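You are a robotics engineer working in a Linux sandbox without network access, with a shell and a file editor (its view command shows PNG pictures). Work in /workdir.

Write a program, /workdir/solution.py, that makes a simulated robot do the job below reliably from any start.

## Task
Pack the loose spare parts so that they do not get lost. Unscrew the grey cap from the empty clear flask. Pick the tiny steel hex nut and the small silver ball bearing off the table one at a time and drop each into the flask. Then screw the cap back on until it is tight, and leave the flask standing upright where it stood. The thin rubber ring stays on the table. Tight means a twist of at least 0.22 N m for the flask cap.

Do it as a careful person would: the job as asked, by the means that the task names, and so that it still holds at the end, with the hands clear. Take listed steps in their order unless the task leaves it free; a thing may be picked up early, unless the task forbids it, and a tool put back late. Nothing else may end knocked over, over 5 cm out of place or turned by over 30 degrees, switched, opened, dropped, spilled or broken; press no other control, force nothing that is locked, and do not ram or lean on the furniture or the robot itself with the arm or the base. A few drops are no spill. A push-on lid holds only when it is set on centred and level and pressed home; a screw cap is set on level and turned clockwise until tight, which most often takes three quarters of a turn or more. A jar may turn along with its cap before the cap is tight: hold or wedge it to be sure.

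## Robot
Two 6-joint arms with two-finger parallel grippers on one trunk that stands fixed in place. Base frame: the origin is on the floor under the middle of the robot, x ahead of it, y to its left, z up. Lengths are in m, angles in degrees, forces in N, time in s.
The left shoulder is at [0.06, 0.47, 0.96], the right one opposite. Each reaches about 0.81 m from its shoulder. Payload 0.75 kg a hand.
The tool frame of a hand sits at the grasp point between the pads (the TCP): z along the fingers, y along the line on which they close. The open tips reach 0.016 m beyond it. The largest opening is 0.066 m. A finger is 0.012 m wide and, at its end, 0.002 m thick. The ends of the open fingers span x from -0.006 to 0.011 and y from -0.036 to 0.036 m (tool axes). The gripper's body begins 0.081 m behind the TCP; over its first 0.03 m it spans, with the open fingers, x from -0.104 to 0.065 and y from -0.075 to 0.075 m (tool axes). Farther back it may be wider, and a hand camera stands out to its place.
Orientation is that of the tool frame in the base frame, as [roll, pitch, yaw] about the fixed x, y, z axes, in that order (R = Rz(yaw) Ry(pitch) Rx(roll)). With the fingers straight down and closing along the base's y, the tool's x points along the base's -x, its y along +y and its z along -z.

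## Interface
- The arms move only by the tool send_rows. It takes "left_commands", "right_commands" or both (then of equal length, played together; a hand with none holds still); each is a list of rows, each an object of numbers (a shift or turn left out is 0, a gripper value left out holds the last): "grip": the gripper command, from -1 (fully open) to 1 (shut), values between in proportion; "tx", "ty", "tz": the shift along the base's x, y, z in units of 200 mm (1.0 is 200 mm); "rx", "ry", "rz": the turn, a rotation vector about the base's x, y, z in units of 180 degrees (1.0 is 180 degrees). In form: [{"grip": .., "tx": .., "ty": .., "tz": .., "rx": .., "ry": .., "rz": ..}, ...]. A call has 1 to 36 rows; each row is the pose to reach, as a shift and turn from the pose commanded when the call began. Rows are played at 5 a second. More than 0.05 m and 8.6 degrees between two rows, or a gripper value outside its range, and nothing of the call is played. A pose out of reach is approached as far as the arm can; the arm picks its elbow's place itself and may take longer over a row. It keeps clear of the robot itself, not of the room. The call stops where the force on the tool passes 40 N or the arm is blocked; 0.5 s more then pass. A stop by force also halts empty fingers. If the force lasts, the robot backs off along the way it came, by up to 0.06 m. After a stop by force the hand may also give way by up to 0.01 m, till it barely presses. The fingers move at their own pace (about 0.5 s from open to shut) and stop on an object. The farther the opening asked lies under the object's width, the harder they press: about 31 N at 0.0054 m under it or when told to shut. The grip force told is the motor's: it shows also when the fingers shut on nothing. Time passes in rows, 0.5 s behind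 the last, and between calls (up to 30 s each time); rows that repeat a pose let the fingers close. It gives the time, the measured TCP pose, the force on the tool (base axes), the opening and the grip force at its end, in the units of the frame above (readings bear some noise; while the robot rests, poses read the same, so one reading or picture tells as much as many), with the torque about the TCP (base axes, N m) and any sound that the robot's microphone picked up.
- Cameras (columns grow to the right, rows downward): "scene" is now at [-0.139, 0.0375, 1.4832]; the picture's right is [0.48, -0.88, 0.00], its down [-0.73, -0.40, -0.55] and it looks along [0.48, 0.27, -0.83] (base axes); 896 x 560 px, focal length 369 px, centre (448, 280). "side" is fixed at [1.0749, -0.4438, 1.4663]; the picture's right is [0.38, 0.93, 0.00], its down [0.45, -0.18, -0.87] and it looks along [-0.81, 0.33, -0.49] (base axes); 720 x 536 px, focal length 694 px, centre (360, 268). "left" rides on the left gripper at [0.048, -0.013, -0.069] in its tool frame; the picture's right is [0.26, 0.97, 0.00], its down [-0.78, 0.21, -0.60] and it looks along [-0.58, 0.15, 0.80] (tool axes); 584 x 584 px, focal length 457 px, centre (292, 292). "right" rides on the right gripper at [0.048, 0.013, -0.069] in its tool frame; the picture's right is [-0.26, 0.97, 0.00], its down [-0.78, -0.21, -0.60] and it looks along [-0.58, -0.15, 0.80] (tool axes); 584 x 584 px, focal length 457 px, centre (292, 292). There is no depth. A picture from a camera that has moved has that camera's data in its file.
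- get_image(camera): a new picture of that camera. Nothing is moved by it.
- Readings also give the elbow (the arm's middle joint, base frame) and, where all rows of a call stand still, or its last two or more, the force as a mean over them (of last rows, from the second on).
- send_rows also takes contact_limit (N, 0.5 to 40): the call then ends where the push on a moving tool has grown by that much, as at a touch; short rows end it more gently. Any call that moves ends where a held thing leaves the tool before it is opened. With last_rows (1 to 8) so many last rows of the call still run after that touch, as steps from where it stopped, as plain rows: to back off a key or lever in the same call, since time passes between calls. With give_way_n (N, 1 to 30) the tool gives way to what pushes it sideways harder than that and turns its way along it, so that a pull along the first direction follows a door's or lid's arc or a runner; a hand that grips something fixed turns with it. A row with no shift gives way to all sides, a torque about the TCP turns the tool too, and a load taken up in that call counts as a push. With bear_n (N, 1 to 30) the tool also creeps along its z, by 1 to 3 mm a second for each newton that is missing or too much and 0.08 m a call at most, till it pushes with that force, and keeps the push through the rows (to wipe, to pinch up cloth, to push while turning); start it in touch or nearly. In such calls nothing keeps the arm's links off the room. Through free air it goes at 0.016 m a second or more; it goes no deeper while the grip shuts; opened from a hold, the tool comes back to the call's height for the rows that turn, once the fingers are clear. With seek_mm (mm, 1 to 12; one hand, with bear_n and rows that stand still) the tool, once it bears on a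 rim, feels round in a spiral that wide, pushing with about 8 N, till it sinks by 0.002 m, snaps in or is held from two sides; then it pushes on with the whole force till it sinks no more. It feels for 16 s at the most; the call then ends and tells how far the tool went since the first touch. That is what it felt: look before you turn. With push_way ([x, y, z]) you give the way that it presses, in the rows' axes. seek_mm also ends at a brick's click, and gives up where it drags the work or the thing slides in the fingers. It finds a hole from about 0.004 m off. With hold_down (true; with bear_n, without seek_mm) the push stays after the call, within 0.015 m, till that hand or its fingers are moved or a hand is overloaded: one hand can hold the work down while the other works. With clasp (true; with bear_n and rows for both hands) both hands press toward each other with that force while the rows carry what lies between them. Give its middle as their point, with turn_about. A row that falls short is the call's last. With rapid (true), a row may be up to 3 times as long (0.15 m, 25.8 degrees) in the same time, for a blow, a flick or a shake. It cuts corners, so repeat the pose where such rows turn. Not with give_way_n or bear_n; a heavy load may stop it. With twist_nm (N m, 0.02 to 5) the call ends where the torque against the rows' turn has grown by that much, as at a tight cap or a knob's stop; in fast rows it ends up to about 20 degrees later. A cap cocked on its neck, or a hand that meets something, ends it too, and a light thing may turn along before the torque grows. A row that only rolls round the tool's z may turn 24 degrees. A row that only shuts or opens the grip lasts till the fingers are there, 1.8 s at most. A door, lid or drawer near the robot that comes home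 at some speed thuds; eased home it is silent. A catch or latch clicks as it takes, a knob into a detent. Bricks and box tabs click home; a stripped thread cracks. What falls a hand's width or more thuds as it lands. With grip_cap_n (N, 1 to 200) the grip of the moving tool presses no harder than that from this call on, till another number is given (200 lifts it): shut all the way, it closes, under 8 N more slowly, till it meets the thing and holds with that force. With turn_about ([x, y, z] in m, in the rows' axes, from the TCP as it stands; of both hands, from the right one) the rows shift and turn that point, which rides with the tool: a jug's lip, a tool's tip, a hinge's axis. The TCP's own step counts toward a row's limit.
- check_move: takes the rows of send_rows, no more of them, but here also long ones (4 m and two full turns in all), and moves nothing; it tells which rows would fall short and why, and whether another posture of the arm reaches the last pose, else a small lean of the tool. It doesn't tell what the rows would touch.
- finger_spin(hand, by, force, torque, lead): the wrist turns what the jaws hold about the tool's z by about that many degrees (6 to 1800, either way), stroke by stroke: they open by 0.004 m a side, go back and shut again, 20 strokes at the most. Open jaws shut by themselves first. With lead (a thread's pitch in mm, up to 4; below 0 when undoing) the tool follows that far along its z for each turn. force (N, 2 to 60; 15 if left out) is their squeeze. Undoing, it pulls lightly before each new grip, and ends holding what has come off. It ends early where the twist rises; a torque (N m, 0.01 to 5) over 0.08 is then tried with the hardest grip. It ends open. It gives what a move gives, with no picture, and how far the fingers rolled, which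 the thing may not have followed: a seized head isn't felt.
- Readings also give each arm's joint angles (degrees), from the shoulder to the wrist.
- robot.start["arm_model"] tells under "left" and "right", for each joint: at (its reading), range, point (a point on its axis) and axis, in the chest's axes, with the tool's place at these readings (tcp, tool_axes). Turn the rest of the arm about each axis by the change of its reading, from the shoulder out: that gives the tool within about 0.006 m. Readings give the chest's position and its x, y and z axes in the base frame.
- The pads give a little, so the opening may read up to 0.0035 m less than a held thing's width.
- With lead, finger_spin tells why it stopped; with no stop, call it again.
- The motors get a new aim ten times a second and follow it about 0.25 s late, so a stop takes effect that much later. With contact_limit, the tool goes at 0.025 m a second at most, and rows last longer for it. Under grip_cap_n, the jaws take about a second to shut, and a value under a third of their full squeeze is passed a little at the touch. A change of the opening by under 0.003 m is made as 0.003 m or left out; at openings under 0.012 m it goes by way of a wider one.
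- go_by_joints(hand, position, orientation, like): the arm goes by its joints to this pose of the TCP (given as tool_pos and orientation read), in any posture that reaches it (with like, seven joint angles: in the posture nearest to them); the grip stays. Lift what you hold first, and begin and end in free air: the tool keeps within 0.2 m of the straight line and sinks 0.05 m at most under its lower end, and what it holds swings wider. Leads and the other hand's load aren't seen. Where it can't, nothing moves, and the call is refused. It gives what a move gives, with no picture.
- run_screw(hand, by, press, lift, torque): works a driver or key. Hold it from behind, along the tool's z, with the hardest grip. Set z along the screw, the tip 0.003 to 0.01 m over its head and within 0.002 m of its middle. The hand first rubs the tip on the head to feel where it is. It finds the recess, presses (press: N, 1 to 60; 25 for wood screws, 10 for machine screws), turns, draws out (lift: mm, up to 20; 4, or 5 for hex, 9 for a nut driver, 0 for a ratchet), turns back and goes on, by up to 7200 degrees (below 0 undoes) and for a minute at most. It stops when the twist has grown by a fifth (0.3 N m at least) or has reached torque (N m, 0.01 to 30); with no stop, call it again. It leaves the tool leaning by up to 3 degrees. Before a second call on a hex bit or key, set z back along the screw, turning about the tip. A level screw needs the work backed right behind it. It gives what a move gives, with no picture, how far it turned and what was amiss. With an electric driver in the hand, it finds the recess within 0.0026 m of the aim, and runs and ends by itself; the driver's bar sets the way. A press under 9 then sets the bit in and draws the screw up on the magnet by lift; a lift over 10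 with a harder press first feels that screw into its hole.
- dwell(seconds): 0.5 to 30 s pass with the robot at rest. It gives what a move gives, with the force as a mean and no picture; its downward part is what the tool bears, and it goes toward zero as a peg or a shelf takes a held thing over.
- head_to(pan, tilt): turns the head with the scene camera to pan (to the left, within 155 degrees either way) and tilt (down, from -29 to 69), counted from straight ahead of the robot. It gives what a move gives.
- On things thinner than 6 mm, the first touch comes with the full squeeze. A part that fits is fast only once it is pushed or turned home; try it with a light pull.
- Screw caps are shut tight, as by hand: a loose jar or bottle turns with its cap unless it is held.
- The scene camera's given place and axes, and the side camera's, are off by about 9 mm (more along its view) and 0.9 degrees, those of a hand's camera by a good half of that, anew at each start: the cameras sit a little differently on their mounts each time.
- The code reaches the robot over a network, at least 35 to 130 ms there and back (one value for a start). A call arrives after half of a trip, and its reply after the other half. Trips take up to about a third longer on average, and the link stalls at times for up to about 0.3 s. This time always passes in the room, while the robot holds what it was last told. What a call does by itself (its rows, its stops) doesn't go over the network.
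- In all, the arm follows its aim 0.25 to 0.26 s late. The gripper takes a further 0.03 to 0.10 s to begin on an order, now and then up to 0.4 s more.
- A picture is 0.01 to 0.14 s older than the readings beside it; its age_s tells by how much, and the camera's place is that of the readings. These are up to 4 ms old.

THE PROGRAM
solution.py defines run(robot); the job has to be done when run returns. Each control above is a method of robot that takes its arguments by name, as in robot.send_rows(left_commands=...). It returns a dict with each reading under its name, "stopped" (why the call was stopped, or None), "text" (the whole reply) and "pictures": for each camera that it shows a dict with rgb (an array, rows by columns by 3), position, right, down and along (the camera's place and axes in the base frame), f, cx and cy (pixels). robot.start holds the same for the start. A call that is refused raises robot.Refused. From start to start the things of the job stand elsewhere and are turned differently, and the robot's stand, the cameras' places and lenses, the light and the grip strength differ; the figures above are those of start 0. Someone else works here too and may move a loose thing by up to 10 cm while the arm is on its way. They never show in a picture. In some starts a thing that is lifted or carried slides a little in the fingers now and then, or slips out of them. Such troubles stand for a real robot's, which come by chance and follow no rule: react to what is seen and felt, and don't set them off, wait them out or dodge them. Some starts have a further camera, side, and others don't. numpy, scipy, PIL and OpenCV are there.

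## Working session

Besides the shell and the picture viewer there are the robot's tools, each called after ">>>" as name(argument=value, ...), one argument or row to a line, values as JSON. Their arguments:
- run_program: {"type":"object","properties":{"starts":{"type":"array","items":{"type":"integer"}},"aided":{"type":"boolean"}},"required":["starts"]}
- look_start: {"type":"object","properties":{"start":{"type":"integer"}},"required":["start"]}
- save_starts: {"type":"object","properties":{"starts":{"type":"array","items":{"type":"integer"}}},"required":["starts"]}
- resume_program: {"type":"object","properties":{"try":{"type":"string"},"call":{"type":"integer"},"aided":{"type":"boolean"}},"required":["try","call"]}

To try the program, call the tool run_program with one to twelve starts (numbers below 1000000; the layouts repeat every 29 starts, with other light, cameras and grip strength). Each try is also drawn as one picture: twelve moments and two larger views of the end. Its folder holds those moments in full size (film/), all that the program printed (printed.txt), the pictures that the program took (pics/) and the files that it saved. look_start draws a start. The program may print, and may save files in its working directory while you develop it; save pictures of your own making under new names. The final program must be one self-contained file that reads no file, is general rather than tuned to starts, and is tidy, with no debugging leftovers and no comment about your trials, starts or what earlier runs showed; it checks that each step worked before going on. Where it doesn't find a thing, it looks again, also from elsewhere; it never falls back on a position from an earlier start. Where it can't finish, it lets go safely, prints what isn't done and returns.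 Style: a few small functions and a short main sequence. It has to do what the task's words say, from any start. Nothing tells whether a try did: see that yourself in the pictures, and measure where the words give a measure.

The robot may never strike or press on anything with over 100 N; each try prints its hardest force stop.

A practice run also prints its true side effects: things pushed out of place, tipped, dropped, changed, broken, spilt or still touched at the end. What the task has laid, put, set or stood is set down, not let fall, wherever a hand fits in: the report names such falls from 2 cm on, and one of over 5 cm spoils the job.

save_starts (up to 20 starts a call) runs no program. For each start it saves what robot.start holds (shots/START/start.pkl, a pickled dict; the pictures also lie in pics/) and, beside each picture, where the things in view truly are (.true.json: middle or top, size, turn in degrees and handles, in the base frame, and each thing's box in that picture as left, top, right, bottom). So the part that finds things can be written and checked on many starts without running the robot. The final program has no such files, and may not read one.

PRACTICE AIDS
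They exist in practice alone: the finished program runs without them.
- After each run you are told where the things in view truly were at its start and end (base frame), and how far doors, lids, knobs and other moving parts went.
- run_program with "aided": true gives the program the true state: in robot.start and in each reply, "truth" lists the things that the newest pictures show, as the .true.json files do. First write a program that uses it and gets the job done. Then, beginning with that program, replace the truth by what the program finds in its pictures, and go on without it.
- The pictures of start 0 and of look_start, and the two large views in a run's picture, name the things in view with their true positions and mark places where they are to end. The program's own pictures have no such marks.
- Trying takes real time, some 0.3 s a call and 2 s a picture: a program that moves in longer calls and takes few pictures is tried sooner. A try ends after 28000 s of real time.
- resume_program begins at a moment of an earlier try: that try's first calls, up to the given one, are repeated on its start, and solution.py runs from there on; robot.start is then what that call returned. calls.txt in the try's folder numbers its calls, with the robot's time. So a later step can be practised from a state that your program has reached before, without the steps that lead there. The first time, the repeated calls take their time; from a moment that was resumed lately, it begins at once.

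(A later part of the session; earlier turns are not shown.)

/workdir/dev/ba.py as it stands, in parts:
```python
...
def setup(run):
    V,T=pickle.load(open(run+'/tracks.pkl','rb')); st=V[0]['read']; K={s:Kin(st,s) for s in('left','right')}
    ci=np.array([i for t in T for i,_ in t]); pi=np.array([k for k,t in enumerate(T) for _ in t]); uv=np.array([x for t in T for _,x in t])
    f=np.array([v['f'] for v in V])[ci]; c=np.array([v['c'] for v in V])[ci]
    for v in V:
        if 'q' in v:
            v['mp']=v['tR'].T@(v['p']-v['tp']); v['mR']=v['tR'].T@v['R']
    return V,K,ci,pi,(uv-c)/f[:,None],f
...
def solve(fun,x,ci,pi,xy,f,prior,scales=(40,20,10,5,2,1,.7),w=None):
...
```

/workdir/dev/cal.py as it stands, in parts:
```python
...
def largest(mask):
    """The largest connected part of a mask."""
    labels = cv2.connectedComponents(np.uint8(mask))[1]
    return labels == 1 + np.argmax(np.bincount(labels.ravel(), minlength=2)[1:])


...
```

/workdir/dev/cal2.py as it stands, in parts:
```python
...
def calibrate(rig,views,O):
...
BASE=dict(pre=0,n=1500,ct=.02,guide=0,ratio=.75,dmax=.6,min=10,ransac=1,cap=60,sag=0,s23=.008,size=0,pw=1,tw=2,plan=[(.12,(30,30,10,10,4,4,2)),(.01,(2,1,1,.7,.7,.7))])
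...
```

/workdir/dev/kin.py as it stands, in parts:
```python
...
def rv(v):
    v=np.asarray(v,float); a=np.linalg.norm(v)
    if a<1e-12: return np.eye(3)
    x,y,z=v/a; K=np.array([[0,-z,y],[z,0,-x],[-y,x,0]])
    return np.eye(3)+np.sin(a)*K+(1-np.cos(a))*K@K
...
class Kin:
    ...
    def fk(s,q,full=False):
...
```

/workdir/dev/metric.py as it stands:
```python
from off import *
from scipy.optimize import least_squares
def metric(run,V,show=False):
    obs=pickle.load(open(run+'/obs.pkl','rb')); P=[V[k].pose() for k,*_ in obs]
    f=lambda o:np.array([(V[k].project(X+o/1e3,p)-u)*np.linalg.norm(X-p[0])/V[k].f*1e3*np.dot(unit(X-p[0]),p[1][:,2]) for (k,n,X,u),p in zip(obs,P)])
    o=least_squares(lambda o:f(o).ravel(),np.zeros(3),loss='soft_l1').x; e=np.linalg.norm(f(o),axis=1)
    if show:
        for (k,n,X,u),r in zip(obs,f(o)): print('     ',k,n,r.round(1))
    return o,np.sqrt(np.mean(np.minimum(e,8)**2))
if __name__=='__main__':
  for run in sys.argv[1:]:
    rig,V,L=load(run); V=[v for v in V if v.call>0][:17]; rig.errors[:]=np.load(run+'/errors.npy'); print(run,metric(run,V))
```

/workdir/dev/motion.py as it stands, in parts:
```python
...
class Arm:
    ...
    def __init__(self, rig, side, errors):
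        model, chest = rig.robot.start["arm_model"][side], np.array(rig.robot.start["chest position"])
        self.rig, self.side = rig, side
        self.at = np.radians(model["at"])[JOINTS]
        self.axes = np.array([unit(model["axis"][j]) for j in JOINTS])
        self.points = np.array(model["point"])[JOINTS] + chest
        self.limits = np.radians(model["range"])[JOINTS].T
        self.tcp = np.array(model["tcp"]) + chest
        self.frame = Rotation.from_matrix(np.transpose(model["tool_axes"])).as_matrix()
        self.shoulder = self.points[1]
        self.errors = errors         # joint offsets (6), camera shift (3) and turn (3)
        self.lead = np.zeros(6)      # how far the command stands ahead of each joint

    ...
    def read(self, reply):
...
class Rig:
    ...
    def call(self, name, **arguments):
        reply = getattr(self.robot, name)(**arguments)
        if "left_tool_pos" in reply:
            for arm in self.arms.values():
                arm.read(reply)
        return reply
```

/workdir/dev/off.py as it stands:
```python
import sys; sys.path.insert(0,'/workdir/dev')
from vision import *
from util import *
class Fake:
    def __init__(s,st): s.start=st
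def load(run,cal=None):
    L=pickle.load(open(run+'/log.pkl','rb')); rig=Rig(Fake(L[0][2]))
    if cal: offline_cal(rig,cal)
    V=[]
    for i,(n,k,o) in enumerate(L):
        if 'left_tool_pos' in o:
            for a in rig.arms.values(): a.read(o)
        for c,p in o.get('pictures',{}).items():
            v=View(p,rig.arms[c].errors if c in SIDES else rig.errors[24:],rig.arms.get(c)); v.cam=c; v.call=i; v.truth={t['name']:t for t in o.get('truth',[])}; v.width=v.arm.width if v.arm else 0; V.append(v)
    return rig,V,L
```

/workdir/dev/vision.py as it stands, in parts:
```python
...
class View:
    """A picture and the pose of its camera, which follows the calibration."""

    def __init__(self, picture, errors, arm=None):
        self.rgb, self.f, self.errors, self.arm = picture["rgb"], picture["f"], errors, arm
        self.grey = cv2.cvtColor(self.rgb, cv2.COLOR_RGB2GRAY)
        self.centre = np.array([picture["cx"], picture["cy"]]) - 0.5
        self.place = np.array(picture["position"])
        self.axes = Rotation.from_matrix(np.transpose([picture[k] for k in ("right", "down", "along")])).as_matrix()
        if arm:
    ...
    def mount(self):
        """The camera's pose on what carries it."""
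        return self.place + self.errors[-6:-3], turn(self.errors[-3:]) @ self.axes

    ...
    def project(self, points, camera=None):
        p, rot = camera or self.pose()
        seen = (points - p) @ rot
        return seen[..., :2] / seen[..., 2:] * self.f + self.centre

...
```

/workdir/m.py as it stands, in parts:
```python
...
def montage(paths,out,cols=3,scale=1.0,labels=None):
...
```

```bash
cd /workdir; export OMP_NUM_THREADS=1 OPENBLAS_NUM_THREADS=1; cat > dev/t10.py <<'EOF'
from cal2 import *
for run in sys.argv[1:]:
    rig,V,L=load(run); V=[v for v in V if v.call>0][:17]
    e,n,med,sd=calibrate(rig,V,{**BASE,**dict(size=.15,guide=1,ratio=.8,sag=.01,pre=100,n=2500,ct=.01)}); print(run,n,med,np.degrees(e[:6]).round(2),np.degrees(e[12:18]).round(2),np.degrees(e[30:]).round(2)); print(metric(run,V,True))
EOF
python3 dev/t10.py runs/010_start19 runs/010_start22 runs/010_start5
```

```text
runs/010_start19 2448 0.24310897455561847 [-0.02  0.08 -0.12  2.8  -1.42 -0.93] [ 0.64  0.05  0.18 -4.5   0.79 -2.66] [ 0.17 -0.47  0.65  0.1  -0.06  0.39]
      3 flask cap [1.5 0.8]
      7 flask cap [ 1.5 -0.2]
      11 flask cap [-0.9 -4.3]
      15 flask cap [ 1.3 -2.6]
      4 small ball bearing [-0.7 -1.9]
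      6 small ball bearing [-1.7  2. ]
      8 small ball bearing [-1.6 -1.8]
      11 small ball bearing [-2.6 -4.4]
      9 o-ring [1.2 0.2]
      10 o-ring [ 2.5 -3. ]
      13 o-ring [-1.3  2. ]
      16 o-ring [1.6 1.6]
(array([ 1.2573, -7.9994, -2.7403]), np.float64(2.919929960550596))
runs/010_start22 1802 0.24549487678423398 [ 0.01  0.11 -0.11  1.4   0.28  0.79] [-1.6  -0.46 -0.19  2.86  3.16 -1.18] [-0.21 -0.41 -0.15  0.19  0.54  0.42]
      2 flask cap [1.7 0.7]
      3 flask cap [0.6 0.4]
      7 flask cap [ 0.8 -0.6]
      10 flask cap [0.3 1.9]
      11 flask cap [-0.4  0.4]
      15 flask cap [ 0.1 -0.8]
      4 small ball bearing [ 0.2 -0.9]
      5 small ball bearing [-1.4  0.3]
      6 small ball bearing [-1.3  0.8]
      11 small ball bearing [ 0.3 -0.4]
      15 small ball bearing [ 1.2 -1.9]
      9 o-ring [2.5 2.1]
      10 o-ring [ 3.6 -0.4]
      13 o-ring [-2.1  0.9]
      16 o-ring [1.5 2.5]
(array([-4.6332, -4.2056,  1.454 ]), np.float64(1.9451891196638407))
runs/010_start5 2838 0.2699965219850609 [ 0.85  0.21 -0.08 -3.62  0.91 -3.28] [ 1.38  0.02  0.27 -3.03 -2.72 -1.59] [ 0.06 -0.75  0.57  0.27 -0.02 -0.5 ]
      3 flask cap [0.5 0.2]
      7 flask cap [0.7 0.9]
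      10 flask cap [-1.3  0.1]
      12 flask cap [ 0.1 -1.1]
      13 flask cap [1.5 0.4]
      15 flask cap [ 1.2 -0.5]
      4 small ball bearing [-0.   2.2]
      5 small ball bearing [3.3 1.1]
      6 small ball bearing [3.1 1.7]
      11 small ball bearing [-0.4  0.2]
      15 small ball bearing [-0.7  1.3]
      9 o-ring [-0.5 -1.1]
      10 o-ring [-1.3  1.3]
      13 o-ring [1.3 0.2]
      16 o-ring [-0.5  0.1]
(array([ 4.8057,  2.4013, -2.3728]), np.float64(1.7767941736902935))
```

```bash
cd /workdir; export OMP_NUM_THREADS=1 OPENBLAS_NUM_THREADS=1; cat > dev/ba4.py <<'EOF'
from ba import *
run=sys.argv[1]; V,K,ci,pi,xy,f=setup(run); x0,w0,_=pickle.load(open(run+'/ba.pkl','rb'))
fixed=[i for i,v in enumerate(V) if 'q' not in v]; N=15; n0=len(x0)
def fun(x):
    P=[];R=[]
    for i,v in enumerate(V):
        if 'q' in v:
            r_=v['cam']=='right'; y=x[N:2*N] if r_ else x[:N]; k=K[v['cam']]; z=x[n0+6+6*r_:][:6]
            p,r,J,A,Pt=k.fk(v['q'],True); dq=y[:6].copy()
            dq[[1,2,4]]+=y[12:15]*np.array([-np.cross(A[j],Pt[4]*.5+p*.5-Pt[j])[2] for j in(1,2,4)])
            p,r,J,A,Pt=k.fk(v['q']+dq,True); p=p+z[0]*(Pt[2]-Pt[1])+z[1]*(Pt[4]-Pt[2])
            p,r=p+r@(v['mp']+y[6:9]),r@rv(y[9:12])@v['mR']
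            if r_: b=x[n0:n0+6]; s=np.array([.06,-.47,.96]); p=rv(b[3:])@(p-s)+s+b[:3]; r=rv(b[3:])@r
            P.append(p); R.append(r)
        else:
            y=x[2*N+6*fixed.index(i):][:6]; P.append(v['p']+y[:3]); R.append(rv(y[3:])@v['R'])
    return np.array(P),np.array(R)
base=np.r_[np.tile(np.r_[[.04]*6,[.005]*3,[.02]*3,[.03]*3],2),np.tile([.01]*3+[.02]*3,len(fixed))]
for tag,pr in[('none',[1e-6]*18),('base',[.01]*3+[.02,.02,1e-6]+[1e-6]*12),('links',[1e-6]*6+([.02]*2+[1e-6]*4)*2)]:
    x,e,w,sd=solve(fun,np.r_[x0,np.zeros(18)],ci,pi,xy,f,np.r_[base,pr],scales=(2,1,.7),w=w0)
    print(run,tag,'median %.3f'%np.median(e),'cost %.1f'%np.sum(e**2/(e**2+.5)),'base mm',x[n0:n0+3]*1e3,sd[n0:n0+3]*1e3,'deg',np.degrees(x[n0+3:n0+6]),'links %',x[n0+6:][[0,1,6,7]]*100,sd[n0+6:][[0,1,6,7]]*100,'d1',np.degrees(x[[0,15]]))
EOF
(python3 dev/ba4.py runs/004_start0 > /tmp/a & python3 dev/ba4.py runs/004_start6 > /tmp/b; wait); cat /tmp/a /tmp/b
```

```text
runs/004_start0 none median 0.274 cost 1260.9 base mm [ 0.  0. -0.] [0. 0. 0.] deg [-0.  0. -0.] links % [-0.  0. -0.  0.] [0. 0. 0. 0.] d1 [ 1.32 -1.11]
runs/004_start0 base median 0.269 cost 1238.7 base mm [ 0.99  1.16 -0.08] [6.8  0.98 0.94] deg [-0.07  0.4  -0.  ] links % [-0.  0. -0.  0.] [0. 0. 0. 0.] d1 [ 1.35 -1.16]
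runs/004_start0 links median 0.272 cost 1253.7 base mm [ 0. -0. -0.] [0. 0. 0.] deg [-0.  0. -0.] links % [ 0.44  0.73 -0.39  0.26] [0.13 0.14 0.14 0.16] d1 [ 1.42 -1.29]
runs/004_start6 none median 0.311 cost 941.1 base mm [-0. -0.  0.] [0. 0. 0.] deg [ 0. -0. -0.] links % [-0.  0. -0. -0.] [0. 0. 0. 0.] d1 [-1.42 -0.39]
runs/004_start6 base median 0.308 cost 937.7 base mm [-1.81 -2.42 -0.9 ] [7.36 0.93 1.22] deg [ 0.01 -0.2  -0.  ] links % [-0.  0. -0.  0.] [0. 0. 0. 0.] d1 [-1.28 -0.43]
runs/004_start6 links median 0.308 cost 938.7 base mm [-0. -0.  0.] [0. 0. 0.] deg [ 0. -0. -0.] links % [-0.59 -0.22 -0.12 -0.  ] [0.18 0.19 0.17 0.2 ] d1 [-1.43 -0.28]
```

```bash
cd /workdir; export OMP_NUM_THREADS=1 OPENBLAS_NUM_THREADS=1; python3 - <<'EOF'
s=open('dev/metric.py').read()
s=s.replace("V[k].project(X+o/1e3,p)","V[k].project(X+o[:3]/1e3+np.cross(np.radians(o[3:]),X-[.45,0,.8]),p)").replace("lambda o:f(o).ravel(),np.zeros(3)","lambda o:np.r_[f(o).ravel(),o[3:]*[2,2,.5]],np.zeros(6)")
open('dev/metric.py','w').write(s)
EOF
python3 dev/t10.py runs/010_start19 runs/010_start22 runs/010_start5 | grep -v '^   '; (python3 dev/cal2.py "" "size=.15" "size=.15,guide=1,ratio=.8" > /tmp/a &  python3 dev/cal2.py "size=.15,guide=1,ratio=.8,sag=.01"  "size=.15,guide=1,ratio=.8,sag=.01,pre=100,n=2500,ct=.01" > /tmp/b; wait); cat /tmp/a /tmp/b
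```

```text
runs/010_start19 2448 0.24310897455561847 [-0.02  0.08 -0.12  2.8  -1.42 -0.93] [ 0.64  0.05  0.18 -4.5   0.79 -2.66] [ 0.17 -0.47  0.65  0.1  -0.06  0.39]
(array([ 0.3895, -7.3372, -0.3016,  0.3152, -0.2472, -0.653 ]), np.float64(1.629205764789367))
runs/010_start22 1802 0.24549487678423398 [ 0.01  0.11 -0.11  1.4   0.28  0.79] [-1.6  -0.46 -0.19  2.86  3.16 -1.18] [-0.21 -0.41 -0.15  0.19  0.54  0.42]
(array([-4.63  , -2.9878,  1.483 ,  0.1915,  0.01  , -0.5215]), np.float64(0.9431518118412202))
runs/010_start5 2838 0.2699965219850609 [ 0.85  0.21 -0.08 -3.62  0.91 -3.28] [ 1.38  0.02  0.27 -3.03 -2.72 -1.59] [ 0.06 -0.75  0.57  0.27 -0.02 -0.5 ]
(array([ 4.0886,  1.2037, -2.3755, -0.0503,  0.1056,  0.4007]), np.float64(1.3911246906548973))
 | [1.1 1.1 2.1 2.  1.5 0.8] mean [  1.45 621.33   0.27   0.13] 6s
size=.15 | [1.  1.1 1.8 0.6 1.3 0.8] mean [  1.1  625.83   0.15   0.18] 9s
size=.15,guide=1,ratio=.8 | [1.1 1.2 1.3 0.8 1.5 0.6] mean [   1.07 1808.5     0.23    0.07] 14s
size=.15,guide=1,ratio=.8,sag=.01 | [1.2 1.1 1.2 0.9 1.7 0.8] mean [   1.15 1816.5     0.23    0.13] 10s
size=.15,guide=1,ratio=.8,sag=.01,pre=100,n=2500,ct=.01 | [1.1 1.6 0.9 0.8 1.4 1. ] mean [   1.15 2400.33    0.25    0.1 ] 20s
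```

```bash
cd /workdir; export OMP_NUM_THREADS=1 OPENBLAS_NUM_THREADS=1; P="plan=[(.12,(20,20,8,8,3,3,1.5,1,1,.7,.5,.5))]"; (python3 dev/cal2.py "size=.15,$P" "size=.15,ratio=.8,$P" "size=.3,ratio=.8,$P" "size=.15,ratio=.8,n=2500,ct=.01,$P"> /tmp/a &  python3 dev/cal2.py "size=.15,ratio=.8,n=2500,ct=.01,pre=100,$P"  "size=.15,ratio=.8,pre=150,n=2000,$P" "size=.15,ratio=.85,min=12,s23=.006,pre=150,n=2000,$P" > /tmp/b; wait); cat /tmp/a /tmp/b | sed 's/plan.*|/|/'
```

```text
size=.15,| [1.  1.1 3.2 0.8 1.4 0.7] mean [  1.36 818.     0.21   0.14] 8s
size=.15,ratio=.8,| [1.  1.2 1.7 0.7 1.9 0.7] mean [   1.2  1134.83    0.29    0.11] 11s
size=.3,ratio=.8,| [1.  1.1 1.8 0.7 2.  0.8] mean [   1.22 1134.83    0.21    0.13] 10s
size=.15,ratio=.8,n=2500,ct=.01,| [1.1 1.4 1.3 0.9 1.  0.5] mean [   1.02 1395.83    0.25    0.09] 18s
size=.15,ratio=.8,n=2500,ct=.01,pre=100,| [1.  1.7 1.6 0.7 1.  0.7] mean [   1.09 1342.5     0.29    0.1 ] 16s
size=.15,ratio=.8,pre=150,n=2000,| [1.  1.7 1.7 1.4 1.  1.2] mean [   1.34 1294.67    0.32    0.1 ] 13s
size=.15,ratio=.85,min=12,s23=.006,pre=150,n=2000,| [1.1 2.  1.9 1.4 1.6 1.4] mean [   1.56 1565.17    0.39    0.09] 22s
```

```bash
cd /workdir; cat > dev/p1_motion.py <<'EOF'
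"""Packs a hex nut and a ball bearing into a screw-capped flask.

One arm holds the flask from the side while the other works the cap from above. The joints are
soft and read a few degrees off, so the arms first calibrate themselves from their own pictures,
and each grasp is steered by the camera of the hand that makes it. Lengths in m, angles in rad.
"""
import itertools
from collections import namedtuple

import cv2
import numpy as np
from scipy.spatial.transform import Rotation

UP = np.array([0.0, 0.0, 1.0])
SIDES = ("left", "right")
JOINTS = [0, 1, 3, 4, 5, 6]   # the third entry of a joint reading is a dummy
FULL_OPEN = 0.066
PARK = np.radians([0, -25, 100, 0, 105, 0])

# The hand in its tool frame: spheres (x, y, z, radius) that cover it, the corners of a finger
# (y counted from its inner face), and the leading corners of both open fingers.
HAND = np.array([[0.004, 0.034, 0.007, 0.009], [0.003, 0.04, -0.015, 0.014], [0, 0.046, -0.045, 0.024],
                 [0, 0.055, -0.085, 0.033], [0, 0, -0.1, 0.05], [0.045, 0, -0.09, 0.03], [-0.055, 0, -0.11, 0.035],
                 [-0.095, 0, -0.11, 0.04], [0, 0, -0.15, 0.05]])
HAND = np.r_[HAND, HAND[:4] * [1, -1, 1, 1]]
FINGER = np.array([[0.0087, 0, 0.016], [0.0087, 0.002, 0.016], [0, 0, 0.016],
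                   [0.022, 0, -0.05], [0.022, 0.03, -0.05], [-0.022, 0, -0.05], [-0.022, 0.03, -0.05]])
TIPS = np.array([[0.0086, -0.033, 0.016], [0.0086, 0.033, 0.016]])


class Trouble(Exception):
    """A step did not work."""


def unit(v):
    return np.asarray(v, float) / np.linalg.norm(v)


def apart(a, b):
    """Distance as seen from above."""
    return np.linalg.norm(np.asarray(a)[..., :2] - np.asarray(b)[..., :2], axis=-1)


def turn(vector):
    """Rotation matrix of a rotation vector."""
    return cv2.Rodrigues(np.asarray(vector, float))[0]


def turn_vector(matrix):
    return Rotation.from_matrix(matrix).as_rotvec()


# ---------------------------------------------------------------- arms

class Arm:
    """Kinematics and motion of one arm. Its poses are true ones: readings plus calibrated offsets."""

    def __init__(self, rig, side, errors):
        model, chest = rig.robot.start["arm_model"][side], np.array(rig.robot.start["chest position"])
        self.rig, self.side = rig, side
        self.errors = errors      # joint offsets (6), camera shift (3) and turn (3)
        self.lead = np.zeros(6)   # how far the command stands ahead of each joint
        self.at = np.radians(model["at"])[JOINTS]
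        self.axes = np.array([unit(model["axis"][j]) for j in JOINTS])
        self.points = np.array(model["point"])[JOINTS] + chest
        self.limits = np.radians(model["range"])[JOINTS].T
        self.tcp = np.array(model["tcp"]) + chest
        self.frame = Rotation.from_matrix(np.transpose(model["tool_axes"])).as_matrix()
        self.shoulder = self.points[1]
        self.sense = np.sign(self.axes[5] @ self.frame[:, 2])   # the last joint's way that turns a cap shut
        self.read(rig.robot.start)

    def chain(self, q):
        """Tool pose for these joint angles, with the joints' axes and points."""
        rot, shift, axes, points = np.eye(3), np.zeros(3), [], []
        for axis, point, angle in zip(self.axes, self.points, q - self.at):
            axes.append(rot @ axis)
            points.append(rot @ point + shift)
            step = turn(axis * angle)
            shift, rot = shift + rot @ (point - step @ point), rot @ step
        return rot @ self.tcp + shift, rot @ self.frame, np.array(axes), np.array(points)

    def invert(self, p, rot, q):
        """Joint angles near q whose chain gives this pose, or None."""
        for _ in range(30):
            p0, rot0, axes, points = self.chain(q)
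            miss = np.r_[p - p0, turn_vector(rot @ rot0.T)]
            if np.abs(miss).max() < 2e-5:
                return q
            jac = np.hstack([np.cross(axes, p0 - points), axes]).T
            step = np.linalg.solve(jac.T @ jac + 1e-5 * np.eye(6), jac.T @ miss)
            q = np.clip(q + step * min(1, 0.3 / np.abs(step).max()), self.limits[0] - 0.1, self.limits[1] + 0.1)
        return None

    def read(self, reply):
        rough = np.radians(reply[self.side + "_joint angles"])[JOINTS]
        rot = Rotation.from_euler("xyz", reply[self.side + "_orientation"], degrees=True).as_matrix()
        fine = self.invert(np.array(reply[self.side + "_tool_pos"]), rot, rough)
        self.q = fine if fine is not None and np.abs(fine - rough).max() < 0.004 else rough
        self.width = reply[self.side + "_grip_width"]
        self.force = np.array(reply[self.side + "_wrist_force"])
        self.twist = float(np.dot(reply[self.side + "_wrist_torque"], rot[:, 2]))

    def pose(self, q=None):
        return self.chain((self.q if q is None else q) + self.errors[:6])[:2]

    def spheres(self, q):
        """Middles and radii of spheres that cover hand and forearm."""
        p, rot, _, points = self.chain(q + self.errors[:6])
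        return np.r_[p + HAND[:, :3] @ rot.T, np.linspace(points[4], points[2], 6)], np.r_[HAND[:, 3], [0.045] * 6]

    def solve(self, p, rot, seed):
        """Joint readings at which the tool truly has this pose, or None if it is out of easy reach."""
        true = self.invert(p, rot, seed + self.errors[:6])
        if true is None:
            return None
        q = true - self.errors[:6]
        return q if np.all((q > self.limits[0] + 0.05) & (q < self.limits[1] - 0.05)) and q[2] > 0.5 else None

    def posture(self, target, point, lean, spin=0.0):
        """Joint readings that bring a point of the tool to the target, or None.

        The fingers point down, lean away from the shoulder and are spun about their own axis."""
        p = target
        for _ in range(3):
            heading = np.arctan2(*(p - self.shoulder)[1::-1])
            rot = turn(UP * heading) @ turn([0, np.pi - lean, 0])
            p = target - rot @ turn(UP * spin) @ point
        q = self.solve(p, rot, np.array([heading * self.axes[0, 2], 0.2, 1.3, 0, 1.3 - lean, 0]))
        return None if q is None else q + [0, 0, 0, 0, 0, self.sense * spin]

    def levers(self, q):
        """Lever of the arm's weight about each joint."""
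        p, _, axes, points = self.chain(q)
        return -np.cross(axes, (p + points[4]) / 2 - points)[:, 2]

    def friction(self, q):
        """How far the command leads each joint while it slides."""
        return np.radians([0.15, 0.25 + 1.7 * abs(self.levers(q)[1]), 0.35, 0.13, 0.22, 0.13])

    def aim(self, q):
        """The command that carries the arm's weight at q."""
        return q - np.radians([0, 2.8, 1.5, 0, 0, 0]) * self.levers(q)

    def follow(self, path, opening=None, rest=1, **options):
        """Plays up to 32 joint readings as rows, leading each joint by its friction."""
        lead, last, aims, rows = self.lead, self.q, [], []
        p0, rot0 = self.chain(self.aim(self.q) + lead)[:2]
        for q in path:
            way = np.sign(q - last) * (np.abs(q - last) > 5e-4)
            lead = np.where(way == 0, lead, way * np.maximum(self.friction(q), way * lead))
            aims.append(self.aim(q) + lead)
            last = q
        for aim in aims + aims[-1:] * rest:
            p, rot = self.chain(aim)[:2]
            row = np.r_[(p - p0) / 0.2, turn_vector(rot @ rot0.T) / np.pi]
            rows.append(dict(zip(("tx", "ty", "tz", "rx", "ry", "rz"), row.tolist())))
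        if opening is not None:
            rows[0]["grip"] = 1 - 2 * opening / FULL_OPEN
        reply = self.rig.call("send_rows", **{self.side + "_commands": rows}, **options)
        stuck = self.friction(self.q) * 1.15 + np.radians(0.12)
        self.lead = np.zeros(6) if reply["stopped"] else np.clip(aims[-1] - self.aim(self.q), -stuck, stuck)
        return reply
EOF
cat > dev/p2_vision.py <<'EOF'


# ---------------------------------------------------------------- pictures

class Grid:
    """A square of points on a level plane."""

    def __init__(self, middle, reach, step):
        self.middle, self.step, self.count = np.asarray(middle, float), step, 2 * int(reach / step) + 1
        self.corner = self.middle - np.array([1, 1, 0]) * step * (self.count // 2)

    def points(self):
        rows, columns = np.indices((self.count, self.count))
        return self.corner + self.step * np.dstack([columns, rows, 0 * rows])

    def sample(self, image, points):
        cells = np.clip(np.rint((points - self.corner) / self.step), 0, self.count - 1).astype(int)
        return image[cells[..., 1], cells[..., 0]]


class View:
    """A picture and the pose of its camera, which follows the calibration."""

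    def __init__(self, picture, errors, arm=None):
        self.rgb, self.f, self.errors, self.arm = picture["rgb"], picture["f"], errors, arm
        self.grey = cv2.cvtColor(self.rgb, cv2.COLOR_RGB2GRAY)
        self.centre = np.array([picture["cx"], picture["cy"]]) - 0.5
        self.place = np.array(picture["position"])
        self.axes = Rotation.from_matrix(np.transpose([picture[k] for k in ("right", "down", "along")])).as_matrix()
        if arm:
            self.q, self.width = arm.q, arm.width
            p, rot = arm.chain(arm.q)[:2]
            self.place, self.axes = rot.T @ (self.place - p), rot.T @ self.axes

    def mount(self):
        """The camera's pose on what carries it."""
        return self.place + self.errors[-6:-3], turn(self.errors[-3:]) @ self.axes

    def pose(self):
        place, axes = self.mount()
        p, rot = self.arm.pose(self.q) if self.arm else (np.zeros(3), np.eye(3))
        return p + rot @ place, rot @ axes

    def project(self, points, camera):
        seen = (points - camera[0]) @ camera[1]
        return seen[..., :2] / np.maximum(seen[..., 2:], 1e-3) * self.f + self.centre

    def clear(self, margin):
        """The part of the picture that the hand's own fingers leave free."""
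        mask = np.ones(self.grey.shape, np.uint8)
        for side in (1, -1) if self.arm else ():
            corners = self.project((FINGER + [0, self.width / 2, 0]) * [1, side, 1], self.mount())
            cv2.fillConvexPoly(mask, cv2.convexHull(np.int32(corners)), 0)
        return cv2.erode(mask, np.ones((2 * margin + 1,) * 2))

    def flatten(self, image, grid, height=0.0):
        """The image as seen from straight above, were all it shows at this height over the grid."""
        p, rot = self.pose()
        lens = np.array([[self.f, 0, self.centre[0]], [0, self.f, self.centre[1]], [0, 0, 1]])
        warp = lens @ rot.T @ np.c_[[grid.step, 0, 0], [0, grid.step, 0], grid.corner + UP * height - p]
        flat = cv2.warpPerspective(np.float32(image), warp, (grid.count,) * 2, flags=cv2.INTER_LINEAR | cv2.WARP_INVERSE_MAP)
        cells = np.arange(grid.count)
        return flat * (warp[2, 0] * cells + warp[2, 1] * cells[:, None] + warp[2, 2] > 0)

    def edges(self, grid, height):
        """Flattened edges as complex numbers (twice their direction, a strength up to 1), and where they count."""
        pixels = grid.step * self.f / np.linalg.norm(grid.middle + UP * height - self.pose()[0])
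        smooth = cv2.GaussianBlur(np.float32(self.rgb), (0, 0), 0.6 * max(1, pixels))
        red, green, blue = cv2.split(np.log(smooth + 0.12 * self.grey.mean()))
        total, power = 0, 0
        for channel in (red + green + blue) / 3, 4 * ((red + blue) / 2 - green):
            flat = cv2.GaussianBlur(self.flatten(channel, grid, height), (0, 0), 0.7)
            jump = (cv2.Sobel(flat, -1, 1, 0) + 1j * cv2.Sobel(flat, -1, 0, 1)) * 0.3 * np.hypot(1, 1.2 / pixels)
            total, power = total + jump ** 2, power + np.abs(jump) ** 2
        seen = cv2.erode(self.flatten(self.clear(6), grid, height), np.ones((7, 7))) > 0.99
        return total / (power + 0.12 ** 2) * seen, seen


def spread(image, kernel):
    return cv2.filter2D(np.float32(image), -1, np.float32(kernel / np.abs(kernel).sum()), borderType=cv2.BORDER_CONSTANT)


def likeness(view, thing, grid):
    """How much of the thing's round edges shows for each grid point it might stand on, and how much of it could."""
    half = int(thing.room / grid.step)
    y, x = np.mgrid[-half:half + 1, -half:half + 1] * grid.step
    radius, angle, score = np.hypot(x, y), np.arctan2(y, x), 0
    for height, radii in thing.rings.items():
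        edges, seen = view.edges(grid, height)
        ring = sum(np.exp(-((radius - r) / max(0.0005, 0.7 * grid.step)) ** 2) / r for r in radii)
        along = spread(edges.real, ring * np.cos(2 * angle)) + spread(edges.imag, ring * np.sin(2 * angle))
        score += along * 2 / np.pi / len(thing.rings)
    if thing.lone:
        score -= spread(np.abs(edges), (radius > max(radii) + 0.008) & (radius < thing.room))
    return score, spread(seen, ring)


def search(views, thing, grid, allowed=True):
    """The grid point where the thing most likely stands, and how like it that looks."""
    total, weights = 0, 0.3
    for view in views:
        score, seen = likeness(view, thing, grid)
        sharp = np.minimum(1, (0.4 / np.linalg.norm(grid.points() - view.pose()[0], axis=2)) ** 2) * (seen > 0.8)
        total, weights = total + sharp * cv2.dilate(score, np.ones((7, 7))), weights + sharp
    total = cv2.GaussianBlur(np.float32(total / weights), (0, 0), 1.5) * allowed
    return grid.points()[np.unravel_index(total.argmax(), total.shape)], total.max()


def largest(mask):
    """The largest connected part of a mask."""
    labels = cv2.connectedComponents(np.uint8(mask))[1]
    return labels == 1 + np.argmax(np.bincount(labels.ravel(), minlength=2)[1:])


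def disc(size):
    return cv2.getStructuringElement(cv2.MORPH_ELLIPSE, (size, size))


def table_maps(view, grid):
    """Distance of each grid point from the edge of the bare table top, and from what is stored on it."""
    flat = np.uint8(view.flatten(view.rgb.min(axis=2), grid))
    level = 0.5 * np.percentile(flat, 85)
    bare = largest(cv2.morphologyEx(np.uint8(flat > level), cv2.MORPH_OPEN, disc(13)))
    bare = cv2.morphologyEx(np.uint8(bare), cv2.MORPH_CLOSE, disc(21))
    whole = cv2.fillConvexPoly(0 * bare, np.int32(cv2.boxPoints(cv2.minAreaRect(cv2.findNonZero(bare)))), 1)
    stored = cv2.morphologyEx(whole * (1 - bare), cv2.MORPH_OPEN, disc(13))
    return [cv2.distanceTransform(mask, cv2.DIST_L2, 5) * grid.step for mask in (bare, 1 - stored)]


Thing = namedtuple("Thing", "name rings room lone")
CAPPED = Thing("flask", {0.177: [0.0218]}, 0.024, False)
COLLAR = Thing("flask", {0.137: [0.0189, 0.022], 0.14: [0.0189, 0.022]}, 0.024, False)
CAP = Thing("cap", {0.036: [0.0218]}, 0.024, False)
BEARING = Thing("bearing", {0.008: [0.008, 0.0116]}, 0.028, True)
NUT = Thing("nut", {0.005: [0.0052]}, 0.02, True)
EOF
cat > dev/off2.py <<'EOF'
import sys,pickle,types,glob,time; sys.path.insert(0,'/workdir'); from m import montage
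exec(''.join(open(f).read() for f in sorted(glob.glob('/workdir/dev/p[0-9]_*.py'))))
np.set_printoptions(precision=4,suppress=True,linewidth=200)
def load(run,cal=None):
    L=pickle.load(open(run+'/log.pkl','rb')); rig=types.SimpleNamespace(robot=types.SimpleNamespace(start=L[0][2]),errors=np.zeros(30))
    rig.arms={s:Arm(rig,s,rig.errors[12*i:12*i+12]) for i,s in enumerate(SIDES)}
    try: rig.errors[:]=np.load((cal or run)+'/errors.npy')
    except FileNotFoundError: pass
    V=[]
    for i,(n,k,o) in enumerate(L):
        if 'left_tool_pos' in o:
            for a in rig.arms.values(): a.read(o)
        for c,p in o.get('pictures',{}).items():
            v=View(p,rig.arms[c].errors if c in SIDES else rig.errors[24:],rig.arms.get(c)); v.cam=c; v.call=i; v.truth={t['name']:t for t in o.get('truth',[])}; V.append(v)
    return rig,V,L
EOF
cat > dev/t11.py <<'EOF'
from off2 import *
ims=[]
for run in sys.argv[1:]:
    rig,V,L=load(run); V=[v for v in V if v.call>0][:17]; T={}
    for v in V: T.update(v.truth)
    g=Grid([.55,0,.8],.65,.005); edge,store=table_maps(V[0],g); im=np.dstack([np.uint8(V[0].flatten(V[0].rgb[...,c],g)) for c in(2,1,0)])
    im[(edge>0)&(edge<.008)]=0,0,255; im[(store>0)&(store<.008)]=0,255,255; ims.append(cv2.resize(im,None,fx=2,fy=2))
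    G=Grid([.5,0,.8],.45,.001); allowed=g.sample(edge,G.points())>.015
    for th,name in(CAPPED,'water flask'),(BEARING,'small ball bearing'),(NUT,'steel nut'):
        t=time.time(); X=np.array(T[name]['centre']); p,s=search(V,th,G,allowed); t=time.time()-t; p2,s2=search(V,th,G,allowed&(apart(G.points(),X)>.02)); p3,s3=search(V[:1],th,G,allowed)
        print(run,th.name,((p-X)*1e3)[:2].round(),'%.2f'%s,'second %.2f'%s2,p2[:2],'scene',((p3-X)*1e3)[:2].round(),'%.2f'%s3,'t %.1f'%t)
v=V[3]; im=v.rgb[...,::-1].copy(); im[v.clear(0)==0,2]=200; ims.append(im)
v=V[12]; im=v.rgb[...,::-1].copy(); im[v.clear(0)==0,2]=200; ims.append(im)
montage(ims,'v/a.png',4,.8)
EOF
python3 dev/t11.py runs/010_*
```

```text
runs/010_start13 flask [-1.  4.] 0.64 second 0.29 [0.501 0.426] scene [-2.  2.] 0.38 t 9.3
runs/010_start13 bearing [-1.  1.] 0.57 second 0.55 [ 0.46  -0.299] scene [-3.  1.] 0.32 t 6.8
runs/010_start13 nut [-1.  2.] 0.49 second 0.28 [0.246 0.018] scene [-5.  3.] 0.22 t 11.2
runs/010_start19 flask [ 1. -7.] 0.72 second 0.32 [0.664 0.419] scene [-1. -8.] 0.33 t 10.5
runs/010_start19 bearing [ 2. -5.] 0.63 second 0.52 [ 0.622 -0.265] scene [ 1. -7.] 0.17 t 10.1
runs/010_start19 nut [-4. -8.] 0.41 second 0.35 [0.369 0.179] scene [-245.  258.] 0.23 t 8.0
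runs/010_start22 flask [0. 0.] 0.75 second 0.31 [0.637 0.425] scene [ 0. -2.] 0.33 t 9.9
runs/010_start22 bearing [  82. -418.] 0.55 second 0.55 [ 0.607 -0.301] scene [  81. -419.] 0.19 t 5.1
runs/010_start22 nut [-5. -1.] 0.39 second 0.18 [0.53  0.116] scene [-7. -3.] 0.19 t 6.6
runs/010_start4 flask [-3.  1.] 0.75 second 0.25 [0.786 0.028] scene [-7.  4.] 0.39 t 5.2
runs/010_start4 bearing [-3.  1.] 0.73 second 0.51 [ 0.522 -0.167] scene [-4.  2.] 0.21 t 13.4
runs/010_start4 nut [-4.  2.] 0.49 second 0.27 [0.276 0.236] scene [-10.   7.] 0.24 t 5.8
runs/010_start5 flask [8. 0.] 0.77 second 0.28 [0.657 0.426] scene [5. 4.] 0.32 t 5.2
runs/010_start5 bearing [3. 1.] 0.54 second 0.46 [ 0.678 -0.297] scene [3. 2.] 0.13 t 9.3
runs/010_start5 nut [4. 2.] 0.40 second 0.33 [0.519 0.115] scene [3. 5.] 0.23 t 8.1
runs/010_start9 flask [-4.  2.] 0.69 second 0.26 [0.55 0.4 ] scene [-5.  0.] 0.38 t 7.9
runs/010_start9 bearing [-3.  2.] 0.63 second 0.52 [ 0.527 -0.09 ] scene [ 152. -389.] 0.24 t 8.5
runs/010_start9 nut [-2.  3.] 0.44 second 0.33 [0.368 0.303] scene [-6.  3.] 0.21 t 9.9
```

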